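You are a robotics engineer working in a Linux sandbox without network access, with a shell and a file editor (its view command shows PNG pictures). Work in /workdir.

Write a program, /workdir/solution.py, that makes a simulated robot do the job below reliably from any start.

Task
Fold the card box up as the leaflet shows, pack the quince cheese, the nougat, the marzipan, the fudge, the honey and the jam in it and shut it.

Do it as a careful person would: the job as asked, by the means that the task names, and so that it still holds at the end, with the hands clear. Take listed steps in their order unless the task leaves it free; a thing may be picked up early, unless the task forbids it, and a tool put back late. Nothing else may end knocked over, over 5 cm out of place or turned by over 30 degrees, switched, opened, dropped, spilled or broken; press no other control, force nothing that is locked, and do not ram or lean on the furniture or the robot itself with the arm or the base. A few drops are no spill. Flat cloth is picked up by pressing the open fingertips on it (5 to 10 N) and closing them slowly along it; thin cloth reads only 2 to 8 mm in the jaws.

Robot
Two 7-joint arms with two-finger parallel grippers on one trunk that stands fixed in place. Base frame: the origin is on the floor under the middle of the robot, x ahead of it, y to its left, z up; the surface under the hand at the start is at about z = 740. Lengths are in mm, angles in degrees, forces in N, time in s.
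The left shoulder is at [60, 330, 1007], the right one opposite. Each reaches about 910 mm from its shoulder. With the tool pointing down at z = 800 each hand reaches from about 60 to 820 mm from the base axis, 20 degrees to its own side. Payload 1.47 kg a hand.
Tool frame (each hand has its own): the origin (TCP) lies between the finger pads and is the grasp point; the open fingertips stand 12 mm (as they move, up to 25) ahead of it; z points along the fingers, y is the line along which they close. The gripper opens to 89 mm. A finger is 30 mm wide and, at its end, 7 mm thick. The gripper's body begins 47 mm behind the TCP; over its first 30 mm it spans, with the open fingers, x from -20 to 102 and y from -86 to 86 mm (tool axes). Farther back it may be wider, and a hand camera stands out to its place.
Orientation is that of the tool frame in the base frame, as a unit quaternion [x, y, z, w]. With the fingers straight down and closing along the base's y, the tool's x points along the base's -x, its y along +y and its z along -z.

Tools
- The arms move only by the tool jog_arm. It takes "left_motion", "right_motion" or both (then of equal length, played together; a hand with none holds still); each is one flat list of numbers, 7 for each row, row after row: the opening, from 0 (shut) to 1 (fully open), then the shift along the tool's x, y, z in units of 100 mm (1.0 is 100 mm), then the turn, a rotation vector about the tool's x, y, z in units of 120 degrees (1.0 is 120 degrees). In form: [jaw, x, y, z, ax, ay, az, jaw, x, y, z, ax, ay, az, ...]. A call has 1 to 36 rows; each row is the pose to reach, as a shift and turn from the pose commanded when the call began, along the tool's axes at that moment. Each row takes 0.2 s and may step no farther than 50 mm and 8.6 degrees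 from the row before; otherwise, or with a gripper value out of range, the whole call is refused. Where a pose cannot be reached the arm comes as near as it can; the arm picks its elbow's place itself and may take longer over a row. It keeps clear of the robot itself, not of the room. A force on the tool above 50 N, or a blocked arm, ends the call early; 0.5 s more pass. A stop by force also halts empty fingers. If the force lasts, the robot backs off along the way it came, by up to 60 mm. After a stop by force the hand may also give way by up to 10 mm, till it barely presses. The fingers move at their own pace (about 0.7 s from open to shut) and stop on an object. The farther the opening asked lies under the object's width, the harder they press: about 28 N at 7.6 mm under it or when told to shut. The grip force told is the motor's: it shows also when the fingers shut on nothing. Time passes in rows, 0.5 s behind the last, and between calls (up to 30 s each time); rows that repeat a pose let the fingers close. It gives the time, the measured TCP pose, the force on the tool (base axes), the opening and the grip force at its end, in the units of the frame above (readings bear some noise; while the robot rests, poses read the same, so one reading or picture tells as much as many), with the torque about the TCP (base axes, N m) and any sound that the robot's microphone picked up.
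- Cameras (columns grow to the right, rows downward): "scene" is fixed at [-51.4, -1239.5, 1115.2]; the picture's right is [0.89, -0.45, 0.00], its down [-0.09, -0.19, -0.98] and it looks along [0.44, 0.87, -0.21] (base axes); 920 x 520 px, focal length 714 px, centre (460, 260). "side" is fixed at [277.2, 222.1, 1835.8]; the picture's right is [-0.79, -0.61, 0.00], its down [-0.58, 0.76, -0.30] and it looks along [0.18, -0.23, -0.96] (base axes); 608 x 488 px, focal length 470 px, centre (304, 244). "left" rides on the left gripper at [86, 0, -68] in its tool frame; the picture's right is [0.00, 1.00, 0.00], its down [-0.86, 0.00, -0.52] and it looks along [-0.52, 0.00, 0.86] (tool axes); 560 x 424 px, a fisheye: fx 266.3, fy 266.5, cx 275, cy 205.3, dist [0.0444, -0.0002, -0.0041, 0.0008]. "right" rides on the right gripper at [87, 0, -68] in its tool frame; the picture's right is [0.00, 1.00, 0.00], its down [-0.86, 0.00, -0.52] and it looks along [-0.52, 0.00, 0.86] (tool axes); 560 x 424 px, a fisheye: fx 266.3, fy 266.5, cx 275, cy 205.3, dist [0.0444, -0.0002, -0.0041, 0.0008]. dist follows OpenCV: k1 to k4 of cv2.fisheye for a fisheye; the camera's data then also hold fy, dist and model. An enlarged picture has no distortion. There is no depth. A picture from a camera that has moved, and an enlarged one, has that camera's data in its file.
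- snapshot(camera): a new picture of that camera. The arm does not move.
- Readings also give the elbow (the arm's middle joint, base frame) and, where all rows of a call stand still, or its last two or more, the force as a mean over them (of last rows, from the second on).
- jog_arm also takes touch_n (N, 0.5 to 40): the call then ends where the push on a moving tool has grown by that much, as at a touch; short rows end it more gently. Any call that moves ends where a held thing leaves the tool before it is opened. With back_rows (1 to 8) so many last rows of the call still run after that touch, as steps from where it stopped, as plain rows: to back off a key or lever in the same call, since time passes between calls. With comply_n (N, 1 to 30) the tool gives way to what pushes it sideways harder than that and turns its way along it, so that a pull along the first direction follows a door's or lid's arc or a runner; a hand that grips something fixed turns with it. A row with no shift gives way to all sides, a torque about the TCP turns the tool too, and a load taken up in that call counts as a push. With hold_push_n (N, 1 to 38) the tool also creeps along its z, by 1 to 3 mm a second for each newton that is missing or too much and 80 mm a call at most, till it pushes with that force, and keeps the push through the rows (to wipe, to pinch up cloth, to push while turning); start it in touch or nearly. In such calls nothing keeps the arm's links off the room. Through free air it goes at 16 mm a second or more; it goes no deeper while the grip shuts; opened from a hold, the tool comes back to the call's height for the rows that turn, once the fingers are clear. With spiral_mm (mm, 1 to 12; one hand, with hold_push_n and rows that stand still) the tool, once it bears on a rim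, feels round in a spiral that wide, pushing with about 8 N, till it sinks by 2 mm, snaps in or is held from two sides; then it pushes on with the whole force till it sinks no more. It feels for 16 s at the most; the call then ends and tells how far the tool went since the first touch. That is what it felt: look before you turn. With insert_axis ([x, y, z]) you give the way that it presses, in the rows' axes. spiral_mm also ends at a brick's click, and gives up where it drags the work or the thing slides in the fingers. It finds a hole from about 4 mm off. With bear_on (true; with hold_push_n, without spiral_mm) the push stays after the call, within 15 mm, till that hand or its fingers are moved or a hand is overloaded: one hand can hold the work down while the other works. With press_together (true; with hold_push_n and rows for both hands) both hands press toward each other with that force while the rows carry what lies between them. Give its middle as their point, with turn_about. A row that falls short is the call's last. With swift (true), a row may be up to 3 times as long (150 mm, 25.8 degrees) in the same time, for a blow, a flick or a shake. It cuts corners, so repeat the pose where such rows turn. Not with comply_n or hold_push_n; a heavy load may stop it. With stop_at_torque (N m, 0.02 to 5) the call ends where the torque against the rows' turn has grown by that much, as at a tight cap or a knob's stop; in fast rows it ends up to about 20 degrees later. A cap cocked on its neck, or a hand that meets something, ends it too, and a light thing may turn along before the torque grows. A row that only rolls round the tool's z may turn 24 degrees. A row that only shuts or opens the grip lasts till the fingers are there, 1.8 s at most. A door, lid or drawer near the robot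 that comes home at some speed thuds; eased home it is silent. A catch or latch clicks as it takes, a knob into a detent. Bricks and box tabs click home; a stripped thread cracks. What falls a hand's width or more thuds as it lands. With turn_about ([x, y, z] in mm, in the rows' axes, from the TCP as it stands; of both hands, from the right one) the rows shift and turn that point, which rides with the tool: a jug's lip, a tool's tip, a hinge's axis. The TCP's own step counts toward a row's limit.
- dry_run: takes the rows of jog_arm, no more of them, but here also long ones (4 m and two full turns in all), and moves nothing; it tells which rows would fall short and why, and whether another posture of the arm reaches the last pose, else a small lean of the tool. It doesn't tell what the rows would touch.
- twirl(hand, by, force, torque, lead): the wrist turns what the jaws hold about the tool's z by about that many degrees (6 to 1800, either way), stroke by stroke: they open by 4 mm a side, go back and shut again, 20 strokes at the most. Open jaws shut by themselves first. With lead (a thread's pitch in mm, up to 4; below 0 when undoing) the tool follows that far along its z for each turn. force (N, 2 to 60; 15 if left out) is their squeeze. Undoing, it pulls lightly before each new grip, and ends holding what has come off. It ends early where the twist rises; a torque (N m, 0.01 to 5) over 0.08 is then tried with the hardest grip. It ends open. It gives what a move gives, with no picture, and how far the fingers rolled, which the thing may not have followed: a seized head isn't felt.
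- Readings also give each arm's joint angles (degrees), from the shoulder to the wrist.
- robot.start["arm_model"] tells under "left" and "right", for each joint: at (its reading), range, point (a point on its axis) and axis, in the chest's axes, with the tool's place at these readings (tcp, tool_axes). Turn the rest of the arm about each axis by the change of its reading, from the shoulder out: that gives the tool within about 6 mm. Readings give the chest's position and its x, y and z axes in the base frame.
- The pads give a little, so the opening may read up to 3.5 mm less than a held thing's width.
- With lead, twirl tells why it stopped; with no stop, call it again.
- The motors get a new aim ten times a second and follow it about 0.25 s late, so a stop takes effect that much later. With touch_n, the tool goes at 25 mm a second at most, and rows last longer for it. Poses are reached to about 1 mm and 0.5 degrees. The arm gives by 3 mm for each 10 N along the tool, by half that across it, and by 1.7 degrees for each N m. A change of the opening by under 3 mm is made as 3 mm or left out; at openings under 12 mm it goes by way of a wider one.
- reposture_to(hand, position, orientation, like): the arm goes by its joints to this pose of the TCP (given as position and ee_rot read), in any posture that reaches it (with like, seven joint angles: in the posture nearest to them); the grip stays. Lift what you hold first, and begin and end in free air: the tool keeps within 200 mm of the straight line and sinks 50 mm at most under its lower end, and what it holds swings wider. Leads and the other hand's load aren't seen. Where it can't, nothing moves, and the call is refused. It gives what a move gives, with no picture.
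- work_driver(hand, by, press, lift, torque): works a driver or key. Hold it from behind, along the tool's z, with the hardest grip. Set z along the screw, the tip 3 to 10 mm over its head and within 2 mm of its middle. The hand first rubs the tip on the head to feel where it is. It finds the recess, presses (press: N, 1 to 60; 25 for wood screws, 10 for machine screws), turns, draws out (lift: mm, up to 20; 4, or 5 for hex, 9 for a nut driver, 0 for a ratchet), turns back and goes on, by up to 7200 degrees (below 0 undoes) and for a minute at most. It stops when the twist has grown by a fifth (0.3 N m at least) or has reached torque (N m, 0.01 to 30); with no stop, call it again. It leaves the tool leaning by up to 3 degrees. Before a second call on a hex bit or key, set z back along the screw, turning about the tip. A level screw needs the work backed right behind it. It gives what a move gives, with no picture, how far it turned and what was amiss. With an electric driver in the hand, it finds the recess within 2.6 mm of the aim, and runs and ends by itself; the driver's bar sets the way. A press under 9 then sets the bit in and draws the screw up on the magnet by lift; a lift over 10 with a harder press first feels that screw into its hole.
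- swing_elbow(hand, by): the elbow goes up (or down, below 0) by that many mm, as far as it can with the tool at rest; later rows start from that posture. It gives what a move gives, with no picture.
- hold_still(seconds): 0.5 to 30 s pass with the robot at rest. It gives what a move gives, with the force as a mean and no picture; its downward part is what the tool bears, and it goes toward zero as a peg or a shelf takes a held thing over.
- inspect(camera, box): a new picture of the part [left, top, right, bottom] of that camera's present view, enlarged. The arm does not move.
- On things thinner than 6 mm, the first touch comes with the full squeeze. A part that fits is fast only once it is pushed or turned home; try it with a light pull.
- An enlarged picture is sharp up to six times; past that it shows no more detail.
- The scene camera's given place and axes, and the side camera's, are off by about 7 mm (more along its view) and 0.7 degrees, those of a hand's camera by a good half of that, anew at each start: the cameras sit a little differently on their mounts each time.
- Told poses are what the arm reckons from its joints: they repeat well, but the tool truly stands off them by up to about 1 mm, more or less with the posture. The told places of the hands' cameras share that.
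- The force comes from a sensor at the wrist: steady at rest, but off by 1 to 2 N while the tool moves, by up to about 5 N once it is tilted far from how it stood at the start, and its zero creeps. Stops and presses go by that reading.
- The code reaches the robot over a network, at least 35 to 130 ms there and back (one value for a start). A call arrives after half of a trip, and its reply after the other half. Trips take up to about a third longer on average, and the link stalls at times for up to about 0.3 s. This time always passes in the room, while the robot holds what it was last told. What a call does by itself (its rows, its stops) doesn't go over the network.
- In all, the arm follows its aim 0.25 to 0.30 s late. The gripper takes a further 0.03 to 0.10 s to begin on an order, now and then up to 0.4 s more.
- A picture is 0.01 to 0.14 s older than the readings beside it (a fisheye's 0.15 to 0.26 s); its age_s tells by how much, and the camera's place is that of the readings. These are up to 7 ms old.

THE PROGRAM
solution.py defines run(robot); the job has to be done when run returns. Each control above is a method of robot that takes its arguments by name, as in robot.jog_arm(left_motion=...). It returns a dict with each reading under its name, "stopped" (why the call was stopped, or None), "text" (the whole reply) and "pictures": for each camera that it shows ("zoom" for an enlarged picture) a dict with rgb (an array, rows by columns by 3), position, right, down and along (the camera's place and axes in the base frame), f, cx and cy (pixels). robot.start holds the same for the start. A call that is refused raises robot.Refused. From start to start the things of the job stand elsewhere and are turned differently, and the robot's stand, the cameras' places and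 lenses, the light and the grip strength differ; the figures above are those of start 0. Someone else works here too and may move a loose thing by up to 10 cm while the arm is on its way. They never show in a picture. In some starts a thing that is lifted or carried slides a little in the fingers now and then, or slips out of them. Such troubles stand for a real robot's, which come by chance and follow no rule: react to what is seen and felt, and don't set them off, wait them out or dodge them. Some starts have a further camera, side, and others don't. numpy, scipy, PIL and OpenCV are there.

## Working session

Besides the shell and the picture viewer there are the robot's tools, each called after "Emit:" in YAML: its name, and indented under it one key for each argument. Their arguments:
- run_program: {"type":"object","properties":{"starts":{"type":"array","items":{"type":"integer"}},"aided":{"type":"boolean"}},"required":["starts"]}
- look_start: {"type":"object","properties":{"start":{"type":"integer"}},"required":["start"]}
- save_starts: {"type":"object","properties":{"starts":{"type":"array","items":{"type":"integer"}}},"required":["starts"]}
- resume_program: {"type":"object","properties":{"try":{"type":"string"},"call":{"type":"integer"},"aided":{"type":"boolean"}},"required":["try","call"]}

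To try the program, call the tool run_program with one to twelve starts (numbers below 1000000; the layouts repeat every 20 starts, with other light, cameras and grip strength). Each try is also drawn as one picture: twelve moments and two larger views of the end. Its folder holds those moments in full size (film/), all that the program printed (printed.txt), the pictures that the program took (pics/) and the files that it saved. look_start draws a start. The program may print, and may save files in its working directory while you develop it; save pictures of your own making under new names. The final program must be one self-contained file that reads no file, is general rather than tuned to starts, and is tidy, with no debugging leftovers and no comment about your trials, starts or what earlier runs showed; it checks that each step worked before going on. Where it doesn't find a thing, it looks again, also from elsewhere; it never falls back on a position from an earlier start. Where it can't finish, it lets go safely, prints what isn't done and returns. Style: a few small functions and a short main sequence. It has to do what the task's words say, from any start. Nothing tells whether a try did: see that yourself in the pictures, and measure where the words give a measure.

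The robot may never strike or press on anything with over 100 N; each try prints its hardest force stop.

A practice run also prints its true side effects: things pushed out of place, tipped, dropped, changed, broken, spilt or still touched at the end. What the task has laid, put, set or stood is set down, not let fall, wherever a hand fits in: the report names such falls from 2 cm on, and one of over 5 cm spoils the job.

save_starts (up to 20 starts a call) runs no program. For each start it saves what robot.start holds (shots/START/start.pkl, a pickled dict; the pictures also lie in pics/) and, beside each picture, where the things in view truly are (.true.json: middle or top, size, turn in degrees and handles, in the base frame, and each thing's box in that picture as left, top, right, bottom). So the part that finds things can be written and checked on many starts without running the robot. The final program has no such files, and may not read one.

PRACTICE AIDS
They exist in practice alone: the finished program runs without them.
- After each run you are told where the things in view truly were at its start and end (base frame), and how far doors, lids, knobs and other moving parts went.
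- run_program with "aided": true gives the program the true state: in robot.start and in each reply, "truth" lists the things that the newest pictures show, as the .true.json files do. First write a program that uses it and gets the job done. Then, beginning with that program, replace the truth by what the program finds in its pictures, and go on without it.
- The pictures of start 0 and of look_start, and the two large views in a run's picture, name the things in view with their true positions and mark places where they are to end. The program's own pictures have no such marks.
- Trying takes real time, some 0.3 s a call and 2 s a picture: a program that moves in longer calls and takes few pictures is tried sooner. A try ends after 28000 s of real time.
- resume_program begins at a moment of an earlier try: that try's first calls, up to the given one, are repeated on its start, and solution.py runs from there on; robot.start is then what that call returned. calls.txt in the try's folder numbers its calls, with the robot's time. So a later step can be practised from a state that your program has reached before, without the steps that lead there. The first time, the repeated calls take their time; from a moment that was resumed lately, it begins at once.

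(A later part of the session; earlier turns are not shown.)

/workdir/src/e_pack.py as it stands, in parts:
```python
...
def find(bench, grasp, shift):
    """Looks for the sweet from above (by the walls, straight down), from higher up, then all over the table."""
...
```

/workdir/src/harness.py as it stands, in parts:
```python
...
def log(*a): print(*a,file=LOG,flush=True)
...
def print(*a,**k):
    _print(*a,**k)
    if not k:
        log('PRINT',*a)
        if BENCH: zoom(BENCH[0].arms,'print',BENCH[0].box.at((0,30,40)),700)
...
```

```bash
cd /workdir; python3 - <<'E'
import difflib,re
def seq(r):
    return [(l.split()[3][0],float(l.split()[1]),int(l.split()[0])) for l in open(f'runs/{r}/calls.txt') if re.match(r'\d',l)]
ref=seq('081_start115'); names={}
for l in open('runs/081_start115/log.txt'):
    m=re.match(r'#(\d+) t\d+ (\S+)',l)
    if m: names[int(m[1])]=m[2]
lo=min(k for k,v in names.items() if v.startswith('pin_down'))-1; hi=max(k for k,v in names.items() if v.startswith('slide_box'))
R=ref[lo:hi]
for r in ('098_start141','098_start145','088_start130','089_start5018','098_start146'):
    S=seq(r); a=''.join(x[0] for x in R); b=''.join(x[0] for x in S)
    st=b.find(a[:45]); print(r,'start',st)
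    if st<0: continue
    i=0;j=st
    while i<len(R):
        if R[i][0]!=S[j][0]:
            print('  diverges at ref',R[i][2],[names.get(R[k][2]) for k in range(i-4,i+1)],'call',S[j][2],[round(S[k][1]-S[k-1][1],1) for k in range(j-4,j+1)],[round(R[k][1]-R[k-1][1],1) for k in range(i-4,i+1)]); break
        i+=1;j+=1
E
```

```text
098_start141 start 104
  diverges at ref 272 ['press_tabs:934', 'press_tabs:935', 'press_tabs:934', 'press_tabs:935', 'press_tabs:938'] call 245 [5.4, 1.0, 0.8, 1.4, 2.1] [2.2, 1.6, 2.2, 1.8, 1.1]
098_start145 start 132
  diverges at ref 273 ['press_tabs:935', 'press_tabs:934', 'press_tabs:935', 'press_tabs:938', 'rest:620'] call 274 [5.4, 0.9, 0.8, 1.4, 2.3] [1.6, 2.2, 1.8, 1.1, 1.4]
088_start130 start 121
  diverges at ref 274 ['press_tabs:934', 'press_tabs:935', 'press_tabs:938', 'rest:620', None] call 264 [5.4, 2.3, 5.4, 0.9, 0.8] [2.2, 1.8, 1.1, 1.4, 2.2]
089_start5018 start 117
  diverges at ref 271 ['press_tabs:935', 'press_tabs:934', 'press_tabs:935', 'press_tabs:934', 'press_tabs:935'] call 257 [5.5, 1.3, 0.9, 2.5, 2.2] [2.7, 2.2, 1.6, 2.2, 1.8]
098_start146 start 110
  diverges at ref 270 ['press_tabs:934', 'press_tabs:935', 'press_tabs:934', 'press_tabs:935', 'press_tabs:934'] call 249 [5.5, 1.7, 1.0, 2.3, 2.2] [2.7, 2.7, 2.2, 1.6, 2.2]
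```

```bash
cd /workdir; dev/mk final; mkdir -p tmp/src_100; cp src/[a-e]_*.py tmp/src_100/; md5sum solution.py; awk 'length>120' solution.py | wc -l; grep -nE "truth|pickle|open\(|imwrite" solution.py
```

```text
a6b078009c1c5d30abb6f545a718a99c  solution.py
0
```

Emit:
run_program:
  starts: [132,147,152,153,154,155,156,157,158,159,160,161]

```text
start 132: the program ran to its end; ended at 1103 s after 558 calls; force stops 0; side effects: none; picture: runs/100_start132/film.png
truly, at the start (base frame, mm): card box middle [454.0, -89.0, 741.0], turned 3.0 degrees; quince cheese middle [453.0, 378.0, 750.0], turned 92.0 degrees; card box inside top [454.0, -88.0, 743.0], turned 3.0 degrees; nougat middle [586.0, 395.0, 749.0], turned -114.0 degrees; marzipan middle [321.0, 329.0, 749.0], turned 149.0 degrees; fudge middle [345.0, -466.0, 750.0], turned 64.0 degrees; honey middle [506.0, -345.0, 751.0], turned 87.0 degrees; jam middle [404.0, -340.0, 751.0], turned 59.0 degrees; card box wall top middle [460.0, -235.0, 741.0], turned to -0.0 degrees (shut 90.0, open 0.0); card box inner wall middle [462.0, -264.0, 741.0], turned to -0.0 degrees (shut 90.0, open 0.0); card box front wall middle [459.0, -206.0, 741.0], turned to -0.0 degrees (shut 90.0, open 0.0); card box right front ear middle [591.0, -201.0, 741.0], turned to -0.0 degrees (shut 90.0, open 0.0); card box left front ear middle [327.0, -213.0, 741.0], turned to -0.0 degrees (shut 90.0, open 0.0); card box right side middle [586.0, -83.0, 741.0], turned to 0.0 degrees (shut 90.0, open 0.0); card box left lid wing middle [321.0, 138.0, 741.0], turned to 0.0 degrees (shut 90.0, open 0.0); card box lid middle [443.0, 140.0, 741.0], turned to 0.0 degrees (shut 90.0, open 0.0)
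truly, at the end (base frame, mm): card box middle [363.0, 24.0, 741.0], turned -90.0 degrees; quince cheese middle [412.0, -26.0, 753.0], turned 0.0 degrees; card box inside top [364.0, 24.0, 743.0], turned -90.0 degrees; nougat middle [405.0, 31.0, 752.0], turned 90.0 degrees; marzipan middle [405.0, 82.0, 752.0], turned 90.0 degrees; fudge middle [326.0, 86.0, 753.0], turned -179.0 degrees; honey middle [325.0, 21.0, 754.0], turned 163.0 degrees; jam middle [326.0, -34.0, 754.0], turned 30.0 degrees; card box left lid wing middle [364.0, 127.0, 773.0], turned to 87.8 degrees (shut 90.0, open 0.0); card box left side middle [363.0, 131.0, 767.0], turned to 89.2 degrees (shut 90.0, open 0.0); card box right lid wing middle [363.0, -79.0, 773.0], turned to 87.9 degrees (shut 90.0, open 0.0); card box right side middle [363.0, -83.0, 767.0], turned to 89.6 degrees (shut 90.0, open 0.0); card box left back ear middle [448.0, 102.0, 767.0], turned to 95.2 degrees (shut 90.0, open 0.0); card box left front ear middle [274.0, 102.0, 767.0], turned to 89.6 degrees (shut 90.0, open 0.0); card box lid middle [367.0, 24.0, 793.0], turned to 89.2 degrees (shut 90.0, open 0.0); card box right back ear middle [447.0, -55.0, 767.0], turned to 98.3 degrees (shut 90.0, open 0.0)
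truly, parts that move: card box wall top turns from 90 (shut) to 0 (open) degrees: -0 at the start, -0 to 116.8 on the way, 88.3 at the end; card box inner wall turns from 90 (shut) to 0 (open) degrees: -0 at the start, -0 to 108.5 on the way, 90.9 at the end; card box front wall turns from 90 (shut) to 0 (open) degrees: -0 at the start, -0 to 90.4 on the way, 89.4 at the end; card box right front ear turns from 90 (shut) to 0 (open) degrees: -0 at the start, -23.5 to 146.9 on the way, 89.6 at the end; card box left front ear turns from 90 (shut) to 0 (open) degrees: -0 at the start, -25.5 to 145.4 on the way, 89.6 at the end; card box right side turns from 90 (shut) to 0 (open) degrees: 0 at the start, 0 to 144.7 on the way, 89.6 at the end; card box left lid wing turns from 90 (shut) to 0 (open) degrees: 0 at the start, 0 to 113.7 on the way, 87.8 at the end; card box lid turns from 90 (shut) to 0 (open) degrees: 0 at the start, -1.1 to 89.2 on the way, 89.2 at the end
The box is folded, packed and shut.

start 147: the program ran to its end; ended at 1081 s after 538 calls; force stops 0; side effects: none; picture: runs/100_start147/film.png
truly, at the start (base frame, mm): card box middle [411.0, -52.0, 741.0], turned -8.0 degrees; quince cheese middle [295.0, 506.0, 750.0], turned -124.0 degrees; card box inside top [411.0, -50.0, 743.0], turned -8.0 degrees; nougat middle [461.0, 490.0, 749.0], turned -170.0 degrees; marzipan middle [502.0, 400.0, 749.0], turned -53.0 degrees; fudge middle [283.0, -290.0, 750.0], turned 90.0 degrees; honey middle [613.0, -118.0, 751.0], turned -36.0 degrees; jam middle [386.0, -316.0, 751.0], turned -168.0 degrees; card box front wall middle [395.0, -168.0, 741.0], turned to -0.0 degrees (shut 90.0, open 0.0); card box wall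 top middle [391.0, -196.0, 741.0], turned to -0.0 degrees (shut 90.0, open 0.0); card box inner wall middle [387.0, -224.0, 741.0], turned to -0.0 degrees (shut 90.0, open 0.0); card box right front ear middle [526.0, -186.0, 741.0], turned to -0.0 degrees (shut 90.0, open 0.0); card box right side middle [542.0, -69.0, 741.0], turned to 0.0 degrees (shut 90.0, open 0.0); card box left front ear middle [264.0, -150.0, 741.0], turned to -0.0 degrees (shut 90.0, open 0.0); card box lid flap middle [456.0, 282.0, 741.0], turned to 0.0 degrees (shut 90.0, open 0.0); card box lid middle [442.0, 176.0, 741.0], turned to 0.0 degrees (shut 90.0, open 0.0)
truly, at the end (base frame, mm): card box middle [395.0, 22.0, 741.0], turned -91.0 degrees; quince cheese middle [443.0, -26.0, 753.0], turned 0.0 degrees; card box inside top [397.0, 22.0, 743.0], turned -91.0 degrees; nougat middle [436.0, 30.0, 752.0], turned 90.0 degrees; marzipan middle [435.0, 80.0, 752.0], turned -90.0 degrees; fudge middle [358.0, 85.0, 753.0], turned 180.0 degrees; honey middle [355.0, 21.0, 754.0], turned -20.0 degrees; jam middle [356.0, -37.0, 754.0], turned 176.0 degrees; card box left lid wing middle [397.0, 125.0, 772.0], turned to 87.9 degrees (shut 90.0, open 0.0); card box left side middle [396.0, 129.0, 767.0], turned to 89.4 degrees (shut 90.0, open 0.0); card box right lid wing middle [395.0, -81.0, 772.0], turned to 87.9 degrees (shut 90.0, open 0.0); card box right side middle [394.0, -85.0, 767.0], turned to 89.5 degrees (shut 90.0, open 0.0); card box left back ear middle [481.0, 100.0, 767.0], turned to 96.5 degrees (shut 90.0, open 0.0); card box left front ear middle [308.0, 101.0, 767.0], turned to 89.6 degrees (shut 90.0, open 0.0); card box lid middle [400.0, 22.0, 792.0], turned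 to 89.5 degrees (shut 90.0, open 0.0); card box right back ear middle [479.0, -57.0, 767.0], turned to 97.6 degrees (shut 90.0, open 0.0)
truly, parts that move: card box front wall turns from 90 (shut) to 0 (open) degrees: -0 at the start, -0 to 90.4 on the way, 89.4 at the end; card box wall top turns from 90 (shut) to 0 (open) degrees: -0 at the start, -0 to 115.1 on the way, 88.1 at the end; card box inner wall turns from 90 (shut) to 0 (open) degrees: -0 at the start, -0 to 108.3 on the way, 91.1 at the end; card box right front ear turns from 90 (shut) to 0 (open) degrees: -0 at the start, -24.8 to 147.6 on the way, 89.6 at the end; card box right side turns from 90 (shut) to 0 (open) degrees: 0 at the start, 0 to 145.2 on the way, 89.5 at the end; card box left front ear turns from 90 (shut) to 0 (open) degrees: -0 at the start, -25.4 to 146.1 on the way, 89.6 at the end; card box lid flap turns from 90 (shut) to 0 (open) degrees: 0 at the start, 0 to 162.5 on the way, 96.2 at the end; card box lid turns from 90 (shut) to 0 (open) degrees: 0 at the start, -1 to 89.5 on the way, 89.5 at the end
The box is folded, packed and shut.

start 152: the program ran to its end; ended at 1109 s after 559 calls; force stops 0; side effects: none; picture: runs/100_start152/film.png
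truly, at the start (base frame, mm): card box middle [454.0, -89.0, 741.0], turned 3.0 degrees; quince cheese middle [453.0, 378.0, 750.0], turned 92.0 degrees; card box inside top [454.0, -88.0, 743.0], turned 3.0 degrees; nougat middle [586.0, 395.0, 749.0], turned -114.0 degrees; marzipan middle [321.0, 329.0, 749.0], turned 149.0 degrees; fudge middle [345.0, -466.0, 750.0], turned 64.0 degrees; honey middle [506.0, -345.0, 751.0], turned 87.0 degrees; jam middle [404.0, -340.0, 751.0], turned 59.0 degrees; card box lid middle [443.0, 140.0, 741.0], turned to 0.0 degrees (shut 90.0, open 0.0); card box lid flap middle [439.0, 247.0, 741.0], turned to 0.0 degrees (shut 90.0, open 0.0); card box left lid wing middle [321.0, 138.0, 741.0], turned to 0.0 degrees (shut 90.0, open 0.0); card box back wall middle [449.0, 28.0, 741.0], turned to -0.0 degrees (shut 90.0, open 0.0); card box right lid wing middle [565.0, 149.0, 741.0], turned to 0.0 degrees (shut 90.0, open 0.0); card box left back ear middle [317.0, 21.0, 741.0], turned to 0.0 degrees (shut 90.0, open 0.0); card box right back ear middle [580.0, 33.0, 741.0], turned to 0.0 degrees (shut 90.0, open 0.0); card box wall top middle [460.0, -235.0, 741.0], turned to -0.0 degrees (shut 90.0, open 0.0)
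truly, at the end (base frame, mm): card box middle [363.0, 22.0, 741.0], turned -91.0 degrees; quince cheese middle [407.0, -29.0, 753.0], turned -1.0 degrees; card box inside top [365.0, 22.0, 743.0], turned -91.0 degrees; nougat middle [402.0, 28.0, 752.0], turned 89.0 degrees; marzipan middle [403.0, 79.0, 752.0], turned 89.0 degrees; fudge middle [326.0, 85.0, 753.0], turned 179.0 degrees; honey middle [324.0, 20.0, 754.0], turned 161.0 degrees; jam middle [324.0, -36.0, 754.0], turned 28.0 degrees; card box left lid wing middle [366.0, 125.0, 773.0], turned to 87.8 degrees (shut 90.0, open 0.0); card box left side middle [365.0, 129.0, 767.0], turned to 89.2 degrees (shut 90.0, open 0.0); card box right lid wing middle [362.0, -81.0, 773.0], turned to 88.0 degrees (shut 90.0, open 0.0); card box right side middle [361.0, -84.0, 767.0], turned to 89.9 degrees (shut 90.0, open 0.0); card box left front ear middle [276.0, 101.0, 767.0], turned to 89.6 degrees (shut 90.0, open 0.0); card box left back ear middle [450.0, 99.0, 767.0], turned to 96.0 degrees (shut 90.0, open 0.0); card box lid middle [367.0, 22.0, 793.0], turned to 89.1 degrees (shut 90.0, open 0.0); card box right back ear middle [446.0, -58.0, 767.0], turned to 97.5 degrees (shut 90.0, open 0.0)
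truly, parts that move: card box lid turns from 90 (shut) to 0 (open) degrees: 0 at the start, -1.1 to 89.1 on the way, 89.1 at the end; card box lid flap turns from 90 (shut) to 0 (open) degrees: 0 at the start, 0 to 164.2 on the way, 97.1 at the end; card box left lid wing turns from 90 (shut) to 0 (open) degrees: 0 at the start, 0 to 109.7 on the way, 87.8 at the end; card box back wall turns from 90 (shut) to 0 (open) degrees: -0 at the start, -0.1 to 37.7 on the way, 37.7 at the end; card box right lid wing turns from 90 (shut) to 0 (open) degrees: 0 at the start, 0 to 112.6 on the way, 88 at the end; card box left back ear turns from 90 (shut) to 0 (open) degrees: 0 at the start, -25.6 to 161.4 on the way, 96 at the end; card box right back ear turns from 90 (shut) to 0 (open) degrees: 0 at the start, -26.2 to 164.2 on the way, 97.5 at the end; card box wall top turns from 90 (shut) to 0 (open) degrees: -0 at the start, -0 to 116.6 on the way, 88.4 at the end
The box is folded, packed and shut.

start 153: the program ran to its end; ended at 1145 s after 565 calls; force stops 0; side effects: none; picture: runs/100_start153/film.png
truly, at the start (base frame, mm): card box middle [417.0, -41.0, 741.0], turned 8.0 degrees; quince cheese middle [563.0, 275.0, 750.0], turned 8.0 degrees; card box inside top [417.0, -39.0, 743.0], turned 8.0 degrees; nougat middle [300.0, 452.0, 749.0], turned -23.0 degrees; marzipan middle [524.0, 400.0, 749.0], turned -74.0 degrees; fudge middle [677.0, -348.0, 750.0], turned -68.0 degrees; honey middle [372.0, -359.0, 751.0], turned -144.0 degrees; jam middle [594.0, -268.0, 751.0], turned 70.0 degrees; card box wall top middle [437.0, -186.0, 741.0], turned to -0.0 degrees (shut 90.0, open 0.0); card box front wall middle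 [433.0, -157.0, 741.0], turned to -0.0 degrees (shut 90.0, open 0.0); card box inner wall middle [441.0, -214.0, 741.0], turned to -0.0 degrees (shut 90.0, open 0.0); card box left front ear middle [302.0, -175.0, 741.0], turned to -0.0 degrees (shut 90.0, open 0.0); card box lid middle [386.0, 186.0, 741.0], turned to 0.0 degrees (shut 90.0, open 0.0); card box back wall middle [401.0, 75.0, 741.0], turned to -0.0 degrees (shut 90.0, open 0.0); card box right lid wing middle [506.0, 206.0, 741.0], turned to 0.0 degrees (shut 90.0, open 0.0); card box right front ear middle [564.0, -139.0, 741.0], turned to -0.0 degrees (shut 90.0, open 0.0)
truly, at the end (base frame, mm): card box middle [324.0, 21.0, 741.0], turned -91.0 degrees; quince cheese middle [368.0, -30.0, 753.0], turned 179.0 degrees; card box inside top [326.0, 21.0, 743.0], turned -91.0 degrees; nougat middle [363.0, 26.0, 752.0], turned -92.0 degrees; marzipan middle [365.0, 76.0, 752.0], turned 88.0 degrees; fudge middle [286.0, 84.0, 753.0], turned -1.0 degrees; honey middle [283.0, 20.0, 754.0], turned -71.0 degrees; jam middle [284.0, -37.0, 754.0], turned 9.0 degrees; card box left lid wing middle [327.0, 124.0, 773.0], turned to 87.8 degrees (shut 90.0, open 0.0); card box left side middle [326.0, 128.0, 767.0], turned to 89.2 degrees (shut 90.0, open 0.0); card box right lid wing middle [322.0, -81.0, 773.0], turned to 87.9 degrees (shut 90.0, open 0.0); card box right side middle [321.0, -85.0, 767.0], turned to 89.4 degrees (shut 90.0, open 0.0); card box left front ear middle [237.0, 101.0, 767.0], turned to 89.6 degrees (shut 90.0, open 0.0); card box left back ear middle [410.0, 98.0, 767.0], turned to 97.0 degrees (shut 90.0, open 0.0); card box lid middle [328.0, 21.0, 792.0], turned to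 89.3 degrees (shut 90.0, open 0.0); card box right front ear middle [234.0, -54.0, 767.0], turned to 89.6 degrees (shut 90.0, open 0.0)
truly, parts that move: card box wall top turns from 90 (shut) to 0 (open) degrees: -0 at the start, -0 to 116.2 on the way, 89 at the end; card box front wall turns from 90 (shut) to 0 (open) degrees: -0 at the start, -0 to 90 on the way, 89.4 at the end; card box inner wall turns from 90 (shut) to 0 (open) degrees: -0 at the start, -0 to 108.7 on the way, 90.2 at the end; card box left front ear turns from 90 (shut) to 0 (open) degrees: -0 at the start, -25.4 to 145.5 on the way, 89.6 at the end; card box lid turns from 90 (shut) to 0 (open) degrees: 0 at the start, -1 to 89.3 on the way, 89.3 at the end; card box back wall turns from 90 (shut) to 0 (open) degrees: -0 at the start, -0.1 to 90.7 on the way, 90.7 at the end; card box right lid wing turns from 90 (shut) to 0 (open) degrees: 0 at the start, 0 to 109.7 on the way, 87.9 at the end; card box right front ear turns from 90 (shut) to 0 (open) degrees: -0 at the start, -27.1 to 148 on the way, 89.6 at the end
The box is folded, packed and shut.

start 154: the program ran to its end; ended at 1116 s after 584 calls; force stops 0; side effects: none; picture: runs/100_start154/film.png
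truly, at the start (base frame, mm): card box middle [432.0, -94.0, 741.0], turned 13.0 degrees; quince cheese middle [470.0, 324.0, 750.0], turned -19.0 degrees; card box inside top [432.0, -92.0, 743.0], turned 13.0 degrees; nougat middle [338.0, 384.0, 749.0], turned -29.0 degrees; marzipan middle [631.0, 206.0, 749.0], turned 59.0 degrees; fudge middle [317.0, -425.0, 750.0], turned 26.0 degrees; honey middle [446.0, -573.0, 751.0], turned -129.0 degrees; jam middle [541.0, -505.0, 751.0], turned 76.0 degrees; card box inner wall middle [471.0, -264.0, 741.0], turned to -0.0 degrees (shut 90.0, open 0.0); card box wall top middle [465.0, -236.0, 741.0], turned to -0.0 degrees (shut 90.0, open 0.0); card box front wall middle [458.0, -208.0, 741.0], turned to -0.0 degrees (shut 90.0, open 0.0); card box left front ear middle [330.0, -238.0, 741.0], turned to -0.0 degrees (shut 90.0, open 0.0); card box right front ear middle [587.0, -179.0, 741.0], turned to -0.0 degrees (shut 90.0, open 0.0); card box back wall middle [406.0, 20.0, 741.0], turned to -0.0 degrees (shut 90.0, open 0.0); card box right back ear middle [534.0, 49.0, 741.0], turned to 0.0 degrees (shut 90.0, open 0.0); card box lid middle [381.0, 129.0, 741.0], turned to 0.0 degrees (shut 90.0, open 0.0)
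truly, at the end (base frame, mm): card box middle [338.0, 21.0, 741.0], turned -91.0 degrees; quince cheese middle [381.0, -31.0, 753.0], turned 178.0 degrees; card box inside top [340.0, 21.0, 743.0], turned -91.0 degrees; nougat middle [378.0, 27.0, 752.0], turned -92.0 degrees; fudge middle [300.0, 84.0, 753.0], turned 178.0 degrees; honey middle [297.0, 19.0, 754.0], turned -27.0 degrees; jam middle [298.0, -36.0, 754.0], turned 75.0 degrees; card box left lid wing middle [342.0, 124.0, 773.0], turned to 87.9 degrees (shut 90.0, open 0.0); card box left side middle [341.0, 128.0, 767.0], turned to 89.5 degrees (shut 90.0, open 0.0); card box right lid wing middle [337.0, -81.0, 773.0], turned to 88.0 degrees (shut 90.0, open 0.0); card box right side middle [336.0, -85.0, 767.0], turned to 90.0 degrees (shut 90.0, open 0.0); card box left front ear middle [252.0, 101.0, 767.0], turned to 89.6 degrees (shut 90.0, open 0.0); card box left back ear middle [425.0, 98.0, 767.0], turned to 97.0 degrees (shut 90.0, open 0.0); card box lid middle [342.0, 21.0, 793.0], turned to 89.2 degrees (shut 90.0, open 0.0); card box right back ear middle [421.0, -59.0, 767.0], turned to 97.8 degrees (shut 90.0, open 0.0); card box right front ear middle [248.0, -54.0, 767.0], turned to 89.6 degrees (shut 90.0, open 0.0)
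truly, parts that move: card box inner wall turns from 90 (shut) to 0 (open) degrees: -0 at the start, -0 to 108.6 on the way, 90.9 at the end; card box wall top turns from 90 (shut) to 0 (open) degrees: -0 at the start, -0 to 114.6 on the way, 88.3 at the end; card box front wall turns from 90 (shut) to 0 (open) degrees: -0 at the start, -0 to 90.3 on the way, 89.4 at the end; card box left front ear turns from 90 (shut) to 0 (open) degrees: -0 at the start, -24.2 to 145.6 on the way, 89.6 at the end; card box right front ear turns from 90 (shut) to 0 (open) degrees: -0 at the start, -27.3 to 144.6 on the way, 89.6 at the end; card box back wall turns from 90 (shut) to 0 (open) degrees: -0 at the start, -0.2 to 38.6 on the way, 38.6 at the end; card box right back ear turns from 90 (shut) to 0 (open) degrees: 0 at the start, -27.2 to 164.9 on the way, 97.8 at the end; card box lid turns from 90 (shut) to 0 (open) degrees: 0 at the start, -1 to 89.2 on the way, 89.2 at the end
Interrupted: stopped in row 12 (left hand): the held thing left the tool; the commanded pose is now the measured one
Interrupted: stopped in row 6 (left hand): the held thing left the tool; the commanded pose is now the measured one
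The box is folded, packed and shut.

start 155: the program ran to its end; ended at 1144 s after 583 calls; force stops 0; side effects: none; picture: runs/100_start155/film.png
truly, at the start (base frame, mm): card box middle [449.0, -31.0, 741.0], turned 27.0 degrees; quince cheese middle [394.0, 385.0, 750.0], turned -39.0 degrees; card box inside top [449.0, -29.0, 743.0], turned 27.0 degrees; nougat middle [633.0, 298.0, 749.0], turned -1.0 degrees; marzipan middle [645.0, 45.0, 749.0], turned 27.0 degrees; fudge middle [544.0, -414.0, 750.0], turned 51.0 degrees; honey middle [373.0, -487.0, 751.0], turned -94.0 degrees; jam middle [686.0, -271.0, 751.0], turned -165.0 degrees; card box back wall middle [396.0, 74.0, 741.0], turned to -0.0 degrees (shut 90.0, open 0.0); card box right back ear middle [514.0, 133.0, 741.0], turned to 0.0 degrees (shut 90.0, open 0.0); card box lid middle [345.0, 174.0, 741.0], turned to -0.0 degrees (shut 90.0, open 0.0); card box right lid wing middle [452.0, 232.0, 741.0], turned to 0.0 degrees (shut 90.0, open 0.0); card box right side middle [567.0, 29.0, 741.0], turned to 0.0 degrees (shut 90.0, open 0.0); card box left front ear middle [385.0, -195.0, 741.0], turned to -0.0 degrees (shut 90.0, open 0.0); card box left back ear middle [279.0, 13.0, 741.0], turned to 0.0 degrees (shut 90.0, open 0.0); card box left lid wing middle [235.0, 121.0, 741.0], turned to 0.0 degrees (shut 90.0, open 0.0)
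truly, at the end (base frame, mm): card box middle [396.0, 21.0, 741.0], turned -91.0 degrees; quince cheese middle [441.0, -29.0, 753.0], turned 179.0 degrees; card box inside top [398.0, 21.0, 743.0], turned -91.0 degrees; nougat middle [438.0, 27.0, 752.0], turned -91.0 degrees; marzipan middle [439.0, 78.0, 752.0], turned -91.0 degrees; fudge middle [359.0, 83.0, 753.0], turned 179.0 degrees; honey middle [358.0, 19.0, 754.0], turned -5.0 degrees; jam middle [357.0, -39.0, 754.0], turned 135.0 degrees; card box left lid wing middle [398.0, 124.0, 773.0], turned to 87.8 degrees (shut 90.0, open 0.0); card box left side middle [398.0, 128.0, 767.0], turned to 89.2 degrees (shut 90.0, open 0.0); card box right lid wing middle [396.0, -82.0, 773.0], turned to 87.9 degrees (shut 90.0, open 0.0); card box right side middle [395.0, -86.0, 767.0], turned to 89.6 degrees (shut 90.0, open 0.0); card box left back ear middle [482.0, 98.0, 767.0], turned to 97.3 degrees (shut 90.0, open 0.0); card box left front ear middle [309.0, 99.0, 767.0], turned to 89.6 degrees (shut 90.0, open 0.0); card box lid middle [401.0, 21.0, 792.0], turned to 89.3 degrees (shut 90.0, open 0.0); card box right back ear middle [480.0, -58.0, 767.0], turned to 96.4 degrees (shut 90.0, open 0.0)
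truly, parts that move: card box back wall turns from 90 (shut) to 0 (open) degrees: -0 at the start, -0.1 to 38.7 on the way, 38.7 at the end; card box right back ear turns from 90 (shut) to 0 (open) degrees: 0 at the start, -27.9 to 162.8 on the way, 96.4 at the end; card box lid turns from 90 (shut) to 0 (open) degrees: -0 at the start, -1 to 89.3 on the way, 89.3 at the end; card box right lid wing turns from 90 (shut) to 0 (open) degrees: 0 at the start, 0 to 110.9 on the way, 87.9 at the end; card box right side turns from 90 (shut) to 0 (open) degrees: 0 at the start, 0 to 146.8 on the way, 89.6 at the end; card box left front ear turns from 90 (shut) to 0 (open) degrees: -0 at the start, -25.4 to 146.3 on the way, 89.6 at the end; card box left back ear turns from 90 (shut) to 0 (open) degrees: 0 at the start, -25.4 to 164.7 on the way, 97.3 at the end; card box left lid wing turns from 90 (shut) to 0 (open) degrees: 0 at the start, 0 to 113.1 on the way, 87.8 at the end
The box is folded, packed and shut.

start 156: the program ran to its end; ended at 1201 s after 598 calls; force stops 0; side effects: none; picture: runs/100_start156/film.png
truly, at the start (base frame, mm): card box middle [523.0, -107.0, 741.0], turned 6.0 degrees; quince cheese middle [755.0, 218.0, 750.0], turned -86.0 degrees; card box inside top [523.0, -105.0, 743.0], turned 6.0 degrees; nougat middle [393.0, 361.0, 749.0], turned 132.0 degrees; marzipan middle [504.0, 400.0, 749.0], turned 144.0 degrees; fudge middle [411.0, -488.0, 750.0], turned 74.0 degrees; honey middle [470.0, -367.0, 751.0], turned -79.0 degrees; jam middle [570.0, -417.0, 751.0], turned 9.0 degrees; card box inner wall middle [542.0, -280.0, 741.0], turned to -0.0 degrees (shut 90.0, open 0.0); card box wall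 top middle [539.0, -252.0, 741.0], turned to -0.0 degrees (shut 90.0, open 0.0); card box front wall middle [536.0, -224.0, 741.0], turned to -0.0 degrees (shut 90.0, open 0.0); card box right front ear middle [667.0, -209.0, 741.0], turned to -0.0 degrees (shut 90.0, open 0.0); card box lid middle [497.0, 121.0, 741.0], turned to 0.0 degrees (shut 90.0, open 0.0); card box left lid wing middle [376.0, 111.0, 741.0], turned to 0.0 degrees (shut 90.0, open 0.0); card box lid flap middle [485.0, 228.0, 741.0], turned to 0.0 degrees (shut 90.0, open 0.0); card box left front ear middle [405.0, -238.0, 741.0], turned to -0.0 degrees (shut 90.0, open 0.0)
truly, at the end (base frame, mm): card box middle [397.0, 17.0, 741.0], turned -91.0 degrees; quince cheese middle [440.0, -36.0, 753.0], turned -1.0 degrees; card box inside top [399.0, 17.0, 743.0], turned -91.0 degrees; nougat middle [437.0, 22.0, 752.0], turned 88.0 degrees; marzipan middle [436.0, 71.0, 752.0], turned 89.0 degrees; fudge middle [357.0, 79.0, 753.0], turned 179.0 degrees; honey middle [357.0, 14.0, 754.0], turned 61.0 degrees; jam middle [357.0, -42.0, 754.0], turned -9.0 degrees; card box left lid wing middle [400.0, 120.0, 773.0], turned to 87.8 degrees (shut 90.0, open 0.0); card box left side middle [399.0, 124.0, 767.0], turned to 89.2 degrees (shut 90.0, open 0.0); card box right lid wing middle [396.0, -86.0, 773.0], turned to 87.9 degrees (shut 90.0, open 0.0); card box right side middle [395.0, -89.0, 767.0], turned to 89.6 degrees (shut 90.0, open 0.0); card box left front ear middle [310.0, 96.0, 767.0], turned to 89.6 degrees (shut 90.0, open 0.0); card box left back ear middle [483.0, 94.0, 767.0], turned to 97.1 degrees (shut 90.0, open 0.0); card box right back ear middle [481.0, -63.0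, 767.0], turned to 95.1 degrees (shut 90.0, open 0.0); card box lid middle [401.0, 17.0, 793.0], turned to 89.3 degrees (shut 90.0, open 0.0)
truly, parts that move: card box inner wall turns from 90 (shut) to 0 (open) degrees: -0 at the start, -0 to 109 on the way, 91.6 at the end; card box wall top turns from 90 (shut) to 0 (open) degrees: -0 at the start, -0 to 113.9 on the way, 87.6 at the end; card box front wall turns from 90 (shut) to 0 (open) degrees: -0 at the start, -0 to 90.3 on the way, 89.4 at the end; card box right front ear turns from 90 (shut) to 0 (open) degrees: -0 at the start, -27.9 to 143.2 on the way, 89.6 at the end; card box lid turns from 90 (shut) to 0 (open) degrees: 0 at the start, -1.2 to 89.3 on the way, 89.3 at the end; card box left lid wing turns from 90 (shut) to 0 (open) degrees: 0 at the start, 0 to 109.6 on the way, 87.8 at the end; card box lid flap turns from 90 (shut) to 0 (open) degrees: 0 at the start, 0 to 164.3 on the way, 97.1 at the end; card box left front ear turns from 90 (shut) to 0 (open) degrees: -0 at the start, -20.9 to 146.7 on the way, 89.6 at the end
Interrupted: stopped in row 7 (left hand): the held thing left the tool; the commanded pose is now the measured one
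Interrupted: stopped in row 13 (right hand): the held thing left the tool; the commanded pose is now the measured one
The box is folded, packed and shut.

start 157: the program ran to its end; ended at 1130 s after 549 calls; force stops 0; side effects: none; picture: runs/100_start157/film.png
truly, at the start (base frame, mm): card box middle [497.0, 35.0, 741.0], turned -14.0 degrees; quince cheese middle [337.0, 368.0, 750.0], turned -48.0 degrees; card box inside top [497.0, 37.0, 743.0], turned -14.0 degrees; nougat middle [651.0, 445.0, 749.0], turned 43.0 degrees; marzipan middle [486.0, 482.0, 749.0], turned -48.0 degrees; fudge middle [359.0, -212.0, 750.0], turned -156.0 degrees; honey middle [520.0, -393.0, 751.0], turned 90.0 degrees; jam middle [608.0, -340.0, 751.0], turned -62.0 degrees; card box inner wall middle [454.0, -134.0, 741.0], turned to -0.0 degrees (shut 90.0, open 0.0); card box wall top middle [461.0, -106.0, 741.0], turned to -0.0 degrees (shut 90.0, open 0.0); card box front wall middle [468.0, -78.0, 741.0], turned to -0.0 degrees (shut 90.0, open 0.0); card box left lid wing middle [435.0, 291.0, 741.0], turned to 0.0 degrees (shut 90.0, open 0.0); card box left back ear middle [397.0, 181.0, 741.0], turned to 0.0 degrees (shut 90.0, open 0.0); card box left front ear middle [340.0, -47.0, 741.0], turned to -0.0 degrees (shut 90.0, open 0.0); card box lid middle [552.0, 258.0, 741.0], turned to 0.0 degrees (shut 90.0, open 0.0); card box right front ear middle [596.0, -111.0, 741.0], turned to -0.0 degrees (shut 90.0, open 0.0)
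truly, at the end (base frame, mm): card box middle [399.0, 23.0, 741.0], turned -91.0 degrees; quince cheese middle [442.0, -28.0, 753.0], turned 179.0 degrees; card box inside top [400.0, 23.0, 743.0], turned -91.0 degrees; marzipan middle [438.0, 78.0, 752.0], turned -91.0 degrees; fudge middle [361.0, 85.0, 753.0], turned -1.0 degrees; honey middle [362.0, 21.0, 754.0], turned 164.0 degrees; jam middle [360.0, -36.0, 754.0], turned -79.0 degrees; card box left lid wing middle [402.0, 126.0, 773.0], turned to 87.8 degrees (shut 90.0, open 0.0); card box left side middle [401.0, 130.0, 767.0], turned to 89.2 degrees (shut 90.0, open 0.0); card box right lid wing middle [397.0, -80.0, 773.0], turned to 88.0 degrees (shut 90.0, open 0.0); card box right side middle [396.0, -84.0, 767.0], turned to 90.0 degrees (shut 90.0, open 0.0); card box left front ear middle [312.0, 102.0, 767.0], turned to 89.6 degrees (shut 90.0, open 0.0); card box left back ear middle [485.0, 100.0, 767.0], turned to 97.5 degrees (shut 90.0, open 0.0); card box lid middle [403.0, 23.0, 793.0], turned to 89.3 degrees (shut 90.0, open 0.0); card box right back ear middle [482.0, -57.0, 767.0], turned to 95.3 degrees (shut 90.0, open 0.0); card box wall top middle [310.0, 25.0, 793.0], turned to 88.4 degrees (shut 90.0, open 0.0)
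truly, parts that move: card box inner wall turns from 90 (shut) to 0 (open) degrees: -0 at the start, -0 to 108.6 on the way, 90.8 at the end; card box wall top turns from 90 (shut) to 0 (open) degrees: -0 at the start, -0 to 115.8 on the way, 88.4 at the end; card box front wall turns from 90 (shut) to 0 (open) degrees: -0 at the start, -0 to 90 on the way, 89.4 at the end; card box left lid wing turns from 90 (shut) to 0 (open) degrees: 0 at the start, 0 to 109.2 on the way, 87.8 at the end; card box left back ear turns from 90 (shut) to 0 (open) degrees: 0 at the start, -23.2 to 164.3 on the way, 97.5 at the end; card box left front ear turns from 90 (shut) to 0 (open) degrees: -0 at the start, -23.2 to 147.2 on the way, 89.6 at the end; card box lid turns from 90 (shut) to 0 (open) degrees: 0 at the start, -1 to 89.3 on the way, 89.3 at the end; card box right front ear turns from 90 (shut) to 0 (open) degrees: -0 at the start, -27.9 to 146.8 on the way, 89.6 at the end
The box is folded, packed and shut.

start 158: the program ran to its end; ended at 1207 s after 627 calls; force stops 0; side effects: none; picture: runs/100_start158/film.png
truly, at the start (base frame, mm): card box middle [370.0, -184.0, 741.0], turned 6.0 degrees; quince cheese middle [352.0, 354.0, 750.0], turned -180.0 degrees; card box inside top [370.0, -183.0, 743.0], turned 6.0 degrees; nougat middle [293.0, 295.0, 749.0], turned -99.0 degrees; marzipan middle [463.0, 258.0, 749.0], turned 67.0 degrees; fudge middle [259.0, -434.0, 750.0], turned 31.0 degrees; honey middle [555.0, -362.0, 751.0], turned 21.0 degrees; jam middle [414.0, -471.0, 751.0], turned -158.0 degrees; card box inner wall middle [389.0, -358.0, 741.0], turned to -0.0 degrees (shut 90.0, open 0.0); card box wall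 top middle [386.0, -330.0, 741.0], turned to -0.0 degrees (shut 90.0, open 0.0); card box right front ear middle [514.0, -287.0, 741.0], turned to -0.0 degrees (shut 90.0, open 0.0); card box front wall middle [383.0, -301.0, 741.0], turned to -0.0 degrees (shut 90.0, open 0.0); card box right lid wing middle [466.0, 60.0, 741.0], turned to 0.0 degrees (shut 90.0, open 0.0); leaflet middle [680.0, -34.0, 873.0], turned -82.0 degrees; card box right side middle [501.0, -170.0, 741.0], turned to 0.0 degrees (shut 90.0, open 0.0); card box left front ear middle [251.0, -315.0, 741.0], turned to -0.0 degrees (shut 90.0, open 0.0)
truly, at the end (base frame, mm): card box middle [268.0, 20.0, 741.0], turned -90.0 degrees; quince cheese middle [312.0, -29.0, 753.0], turned 0.0 degrees; card box inside top [269.0, 20.0, 743.0], turned -90.0 degrees; nougat middle [307.0, 28.0, 752.0], turned 89.0 degrees; marzipan middle [305.0, 78.0, 752.0], turned -90.0 degrees; fudge middle [229.0, 83.0, 753.0], turned 179.0 degrees; honey middle [229.0, 19.0, 754.0], turned 96.0 degrees; jam middle [229.0, -38.0, 754.0], turned -158.0 degrees; card box left lid wing middle [270.0, 123.0, 772.0], turned to 88.0 degrees (shut 90.0, open 0.0); card box left side middle [269.0, 127.0, 767.0], turned to 89.8 degrees (shut 90.0, open 0.0); card box right lid wing middle [268.0, -83.0, 772.0], turned to 88.0 degrees (shut 90.0, open 0.0); card box right side middle [267.0, -86.0, 767.0], turned to 89.9 degrees (shut 90.0, open 0.0); card box left front ear middle [180.0, 98.0, 767.0], turned to 89.6 degrees (shut 90.0, open 0.0); card box left back ear middle [353.0, 98.0, 767.0], turned to 96.2 degrees (shut 90.0, open 0.0); card box lid middle [272.0, 20.0, 792.0], turned to 89.6 degrees (shut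 90.0, open 0.0); card box right back ear middle [352.0, -59.0, 767.0], turned to 95.6 degrees (shut 90.0, open 0.0)
truly, parts that move: card box inner wall turns from 90 (shut) to 0 (open) degrees: -0 at the start, -0 to 108.7 on the way, 88.7 at the end; card box wall top turns from 90 (shut) to 0 (open) degrees: -0 at the start, -0 to 116.9 on the way, 90.5 at the end; card box right front ear turns from 90 (shut) to 0 (open) degrees: -0 at the start, -27.2 to 145.8 on the way, 89.6 at the end; card box front wall turns from 90 (shut) to 0 (open) degrees: -0 at the start, -0 to 90.3 on the way, 89.4 at the end; card box right lid wing turns from 90 (shut) to 0 (open) degrees: 0 at the start, 0 to 120.5 on the way, 88 at the end; card box right side turns from 90 (shut) to 0 (open) degrees: 0 at the start, 0 to 146.1 on the way, 89.9 at the end; card box left front ear turns from 90 (shut) to 0 (open) degrees: -0 at the start, -22.6 to 146.2 on the way, 89.6 at the end; card box lid flap turns from 90 (shut) to 0 (open) degrees: 0 at the start, 0 to 162.2 on the way, 96 at the end
Interrupted: stopped in row 7 (left hand): the held thing left the tool; the commanded pose is now the measured one
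Interrupted: the quince cheese was not gripped squarely
Interrupted: stopped in row 13 (left hand): the held thing left the tool; the commanded pose is now the measured one
The box is folded, packed and shut.

start 159: the program ran to its end; ended at 1183 s after 596 calls; force stops 0; side effects: none; picture: runs/100_start159/film.png
truly, at the start (base frame, mm): card box middle [609.0, -163.0, 741.0], turned 35.0 degrees; quince cheese middle [497.0, 241.0, 750.0], turned -143.0 degrees; card box inside top [608.0, -161.0, 743.0], turned 35.0 degrees; nougat middle [557.0, 365.0, 749.0], turned 151.0 degrees; marzipan middle [719.0, 207.0, 749.0], turned -9.0 degrees; fudge middle [425.0, -330.0, 750.0], turned -88.0 degrees; honey middle [744.0, -416.0, 751.0], turned -162.0 degrees; jam middle [553.0, -427.0, 751.0], turned 103.0 degrees; card box left side middle [502.0, -239.0, 741.0], turned to 0.0 degrees (shut 90.0, open 0.0); card box left front ear middle [570.0, -335.0, 741.0], turned to -0.0 degrees (shut 90.0, open 0.0); card box lid flap middle [415.0, 112.0, 741.0], turned to 0.0 degrees (shut 90.0, open 0.0); card box left back ear middle [434.0, -144.0, 741.0], turned to 0.0 degrees (shut 90.0, open 0.0); card box lid middle [477.0, 24.0, 741.0], turned to -0.0 degrees (shut 90.0, open 0.0); card box left lid wing middle [376.0, -43.0, 741.0], turned to 0.0 degrees (shut 90.0, open 0.0); card box front wall middle [677.0, -259.0, 741.0], turned to -0.0 degrees (shut 90.0, open 0.0); card box wall top middle [694.0, -282.0, 741.0], turned to -0.0 degrees (shut 90.0, open 0.0)
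truly, at the end (base frame, mm): card box middle [440.0, 26.0, 741.0], turned -91.0 degrees; quince cheese middle [483.0, -25.0, 753.0], turned 179.0 degrees; card box inside top [442.0, 26.0, 743.0], turned -91.0 degrees; nougat middle [479.0, 32.0, 752.0], turned 89.0 degrees; marzipan middle [477.0, 82.0, 752.0], turned -91.0 degrees; fudge middle [399.0, 89.0, 753.0], turned -1.0 degrees; honey middle [399.0, 24.0, 754.0], turned -118.0 degrees; jam middle [400.0, -34.0, 754.0], turned 87.0 degrees; card box left lid wing middle [443.0, 129.0, 772.0], turned to 87.8 degrees (shut 90.0, open 0.0); card box left side middle [442.0, 133.0, 767.0], turned to 89.3 degrees (shut 90.0, open 0.0); card box right lid wing middle [439.0, -77.0, 772.0], turned to 87.9 degrees (shut 90.0, open 0.0); card box left front ear middle [353.0, 105.0, 767.0], turned to 89.6 degrees (shut 90.0, open 0.0); card box right side middle [438.0, -81.0, 767.0], turned to 89.6 degrees (shut 90.0, open 0.0); card box left back ear middle [526.0, 103.0, 767.0], turned to 96.3 degrees (shut 90.0, open 0.0); card box lid middle [444.0, 26.0, 792.0], turned to 89.5 degrees (shut 90.0, open 0.0); card box wall top middle [351.0, 28.0, 793.0], turned to 86.8 degrees (shut 90.0, open 0.0)
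truly, parts that move: card box left side turns from 90 (shut) to 0 (open) degrees: 0 at the start, 0 to 145.1 on the way, 89.3 at the end; card box left front ear turns from 90 (shut) to 0 (open) degrees: -0 at the start, -24.1 to 145.6 on the way, 89.6 at the end; card box lid flap turns from 90 (shut) to 0 (open) degrees: 0 at the start, 0 to 164.2 on the way, 97.2 at the end; card box left back ear turns from 90 (shut) to 0 (open) degrees: 0 at the start, -24 to 162.6 on the way, 96.3 at the end; card box lid turns from 90 (shut) to 0 (open) degrees: -0 at the start, -1 to 89.5 on the way, 89.5 at the end; card box left lid wing turns from 90 (shut) to 0 (open) degrees: 0 at the start, 0 to 112.2 on the way, 87.8 at the end; card box front wall turns from 90 (shut) to 0 (open) degrees: -0 at the start, -0 to 90.7 on the way, 89.4 at the end; card box wall top turns from 90 (shut) to 0 (open) degrees: -0 at the start, -0 to 117.7 on the way, 86.8 at the end
Interrupted: the marzipan was not gripped squarely
The box is folded, packed and shut.

start 160: the program ran to its end; ended at 1165 s after 579 calls; force stops 0; side effects: none; picture: runs/100_start160/film.png
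truly, at the start (base frame, mm): card box middle [566.0, -108.0, 741.0], turned 28.0 degrees; quince cheese middle [508.0, 303.0, 750.0], turned 110.0 degrees; card box inside top [565.0, -107.0, 743.0], turned 28.0 degrees; nougat middle [649.0, 401.0, 749.0], turned -86.0 degrees; marzipan middle [670.0, 274.0, 749.0], turned -132.0 degrees; fudge middle [447.0, -475.0, 750.0], turned 77.0 degrees; honey middle [633.0, -383.0, 751.0], turned 114.0 degrees; jam middle [489.0, -375.0, 751.0], turned 64.0 degrees; card box lid middle [458.0, 94.0, 741.0], turned to -0.0 degrees (shut 90.0, open 0.0); card box lid flap middle [407.0, 189.0, 741.0], turned to 0.0 degrees (shut 90.0, open 0.0); card box left side middle [449.0, -170.0, 741.0], turned to 0.0 degrees (shut 90.0, open 0.0); card box right lid wing middle [564.0, 155.0, 741.0], turned to 0.0 degrees (shut 90.0, open 0.0); card box left lid wing middle [349.0, 40.0, 741.0], turned to 0.0 degrees (shut 90.0, open 0.0); card box back wall middle [511.0, -5.0, 741.0], turned to -0.0 degrees (shut 90.0, open 0.0); card box left front ear middle [505.0, -274.0, 741.0], turned to -0.0 degrees (shut 90.0, open 0.0); card box left back ear middle [394.0, -67.0, 741.0], turned to 0.0 degrees (shut 90.0, open 0.0)
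truly, at the end (base frame, mm): card box middle [438.0, 14.0, 741.0], turned -92.0 degrees; quince cheese middle [479.0, -38.0, 753.0], turned -2.0 degrees; nougat middle [477.0, 19.0, 752.0], turned 88.0 degrees; marzipan middle [476.0, 69.0, 752.0], turned 88.0 degrees; honey middle [397.0, 12.0, 754.0], turned -171.0 degrees; card box left lid wing middle [443.0, 116.0, 772.0], turned to 87.8 degrees (shut 90.0, open 0.0); card box left side middle [442.0, 121.0, 767.0], turned to 89.2 degrees (shut 90.0, open 0.0); card box right lid wing middle [436.0, -89.0, 772.0], turned to 88.0 degrees (shut 90.0, open 0.0); card box right side middle [435.0, -93.0, 767.0], turned to 90.3 degrees (shut 90.0, open 0.0); card box left front ear middle [353.0, 94.0, 767.0], turned to 89.6 degrees (shut 90.0, open 0.0); card box left back ear middle [525.0, 89.0, 767.0], turned to 99.1 degrees (shut 90.0, open 0.0); card box right back ear middle [521.0, -67.0, 767.0], turned to 96.2 degrees (shut 90.0, open 0.0); card box lid middle [443.0, 14.0, 792.0], turned to 89.4 degrees (shut 90.0, open 0.0); card box right front ear middle [347.0, -60.0, 767.0], turned to 89.6 degrees (shut 90.0, open 0.0); card box wall top middle [350.0, 17.0, 793.0], turned to 87.8 degrees (shut 90.0, open 0.0); card box lid flap middle [359.0, 17.0, 771.0], turned to 97.2 degrees (shut 90.0, open 0.0)
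truly, parts that move: card box lid turns from 90 (shut) to 0 (open) degrees: -0 at the start, -1 to 89.4 on the way, 89.4 at the end; card box lid flap turns from 90 (shut) to 0 (open) degrees: 0 at the start, 0 to 165.9 on the way, 97.2 at the end; card box left side turns from 90 (shut) to 0 (open) degrees: 0 at the start, 0 to 143.5 on the way, 89.2 at the end; card box right lid wing turns from 90 (shut) to 0 (open) degrees: 0 at the start, 0 to 115.1 on the way, 88 at the end; card box left lid wing turns from 90 (shut) to 0 (open) degrees: 0 at the start, 0 to 109 on the way, 87.8 at the end; card box back wall turns from 90 (shut) to 0 (open) degrees: -0 at the start, -0.1 to 79.2 on the way, 79.2 at the end; card box left front ear turns from 90 (shut) to 0 (open) degrees: -0 at the start, -20.1 to 146.3 on the way, 89.6 at the end; card box left back ear turns from 90 (shut) to 0 (open) degrees: 0 at the start, -20.1 to 166.9 on the way, 99.1 at the end
Interrupted: stopped in row 2 (right hand): the held thing left the tool; the commanded pose is now the measured one
The box is folded, packed and shut.

start 161: the program ran to its end; ended at 1128 s after 575 calls; force stops 1, the hardest at 50 N; side effects: none; picture: runs/100_start161/film.png
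truly, at the start (base frame, mm): card box middle [432.0, -59.0, 741.0], turned -3.0 degrees; quince cheese middle [472.0, 401.0, 750.0], turned 131.0 degrees; card box inside top [432.0, -58.0, 743.0], turned -3.0 degrees; nougat middle [265.0, 110.0, 749.0], turned -8.0 degrees; marzipan middle [678.0, 191.0, 749.0], turned -89.0 degrees; fudge middle [345.0, -472.0, 750.0], turned 120.0 degrees; honey middle [339.0, -341.0, 751.0], turned -175.0 degrees; jam middle [498.0, -430.0, 751.0], turned -40.0 degrees; card box inner wall middle [421.0, -234.0, 741.0], turned to -0.0 degrees (shut 90.0, open 0.0); card box lid middle [446.0, 169.0, 741.0], turned to 0.0 degrees (shut 90.0, open 0.0); card box back wall middle [439.0, 58.0, 741.0], turned to -0.0 degrees (shut 90.0, open 0.0); card box wall top middle [423.0, -205.0, 741.0], turned to -0.0 degrees (shut 90.0, open 0.0); card box front wall middle [425.0, -177.0, 741.0], turned to -0.0 degrees (shut 90.0, open 0.0); card box right lid wing middle [568.0, 165.0, 741.0], turned to 0.0 degrees (shut 90.0, open 0.0); card box right back ear middle [571.0, 49.0, 741.0], turned to 0.0 degrees (shut 90.0, open 0.0); card box left lid wing middle [324.0, 180.0, 741.0], turned to 0.0 degrees (shut 90.0, open 0.0)
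truly, at the end (base frame, mm): card box middle [389.0, 24.0, 741.0], turned -91.0 degrees; quince cheese middle [434.0, -26.0, 753.0], turned -1.0 degrees; card box inside top [391.0, 24.0, 743.0], turned -91.0 degrees; nougat middle [430.0, 31.0, 752.0], turned -90.0 degrees; marzipan middle [427.0, 81.0, 752.0], turned 89.0 degrees; fudge middle [350.0, 87.0, 753.0], turned 180.0 degrees; honey middle [350.0, 23.0, 754.0], turned -102.0 degrees; jam middle [351.0, -33.0, 754.0], turned -40.0 degrees; card box left lid wing middle [391.0, 127.0, 773.0], turned to 87.8 degrees (shut 90.0, open 0.0); card box left side middle [391.0, 131.0, 767.0], turned to 89.1 degrees (shut 90.0, open 0.0); card box right lid wing middle [389.0, -79.0, 773.0], turned to 87.8 degrees (shut 90.0, open 0.0); card box right side middle [388.0, -83.0, 767.0], turned to 89.2 degrees (shut 90.0, open 0.0); card box left back ear middle [475.0, 102.0, 767.0], turned to 96.9 degrees (shut 90.0, open 0.0); card box left front ear middle [302.0, 103.0, 767.0], turned to 89.6 degrees (shut 90.0, open 0.0); card box lid middle [394.0, 24.0, 793.0], turned to 89.1 degrees (shut 90.0, open 0.0); card box right back ear middle [473.0, -55.0, 767.0], turned to 97.2 degrees (shut 90.0, open 0.0)
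truly, parts that move: card box inner wall turns from 90 (shut) to 0 (open) degrees: -0 at the start, -0 to 108.2 on the way, 91.9 at the end; card box lid turns from 90 (shut) to 0 (open) degrees: 0 at the start, -1 to 89.1 on the way, 89.1 at the end; card box back wall turns from 90 (shut) to 0 (open) degrees: -0 at the start, -0.2 to 37.8 on the way, 37.8 at the end; card box wall top turns from 90 (shut) to 0 (open) degrees: -0 at the start, -0 to 117.6 on the way, 87.3 at the end; card box front wall turns from 90 (shut) to 0 (open) degrees: -0 at the start, -0 to 90.6 on the way, 89.4 at the end; card box right lid wing turns from 90 (shut) to 0 (open) degrees: 0 at the start, 0 to 111.1 on the way, 87.8 at the end; card box right back ear turns from 90 (shut) to 0 (open) degrees: 0 at the start, -27.1 to 164.1 on the way, 97.2 at the end; card box left lid wing turns from 90 (shut) to 0 (open) degrees: 0 at the start, 0 to 111.4 on the way, 87.8 at the end
Interrupted: stopped in row 5 (left hand): the force on the tool passed its limit at 50 N (the readings are from after the stop); the commanded pose is now the measured one
The box is folded, packed and shut.
```

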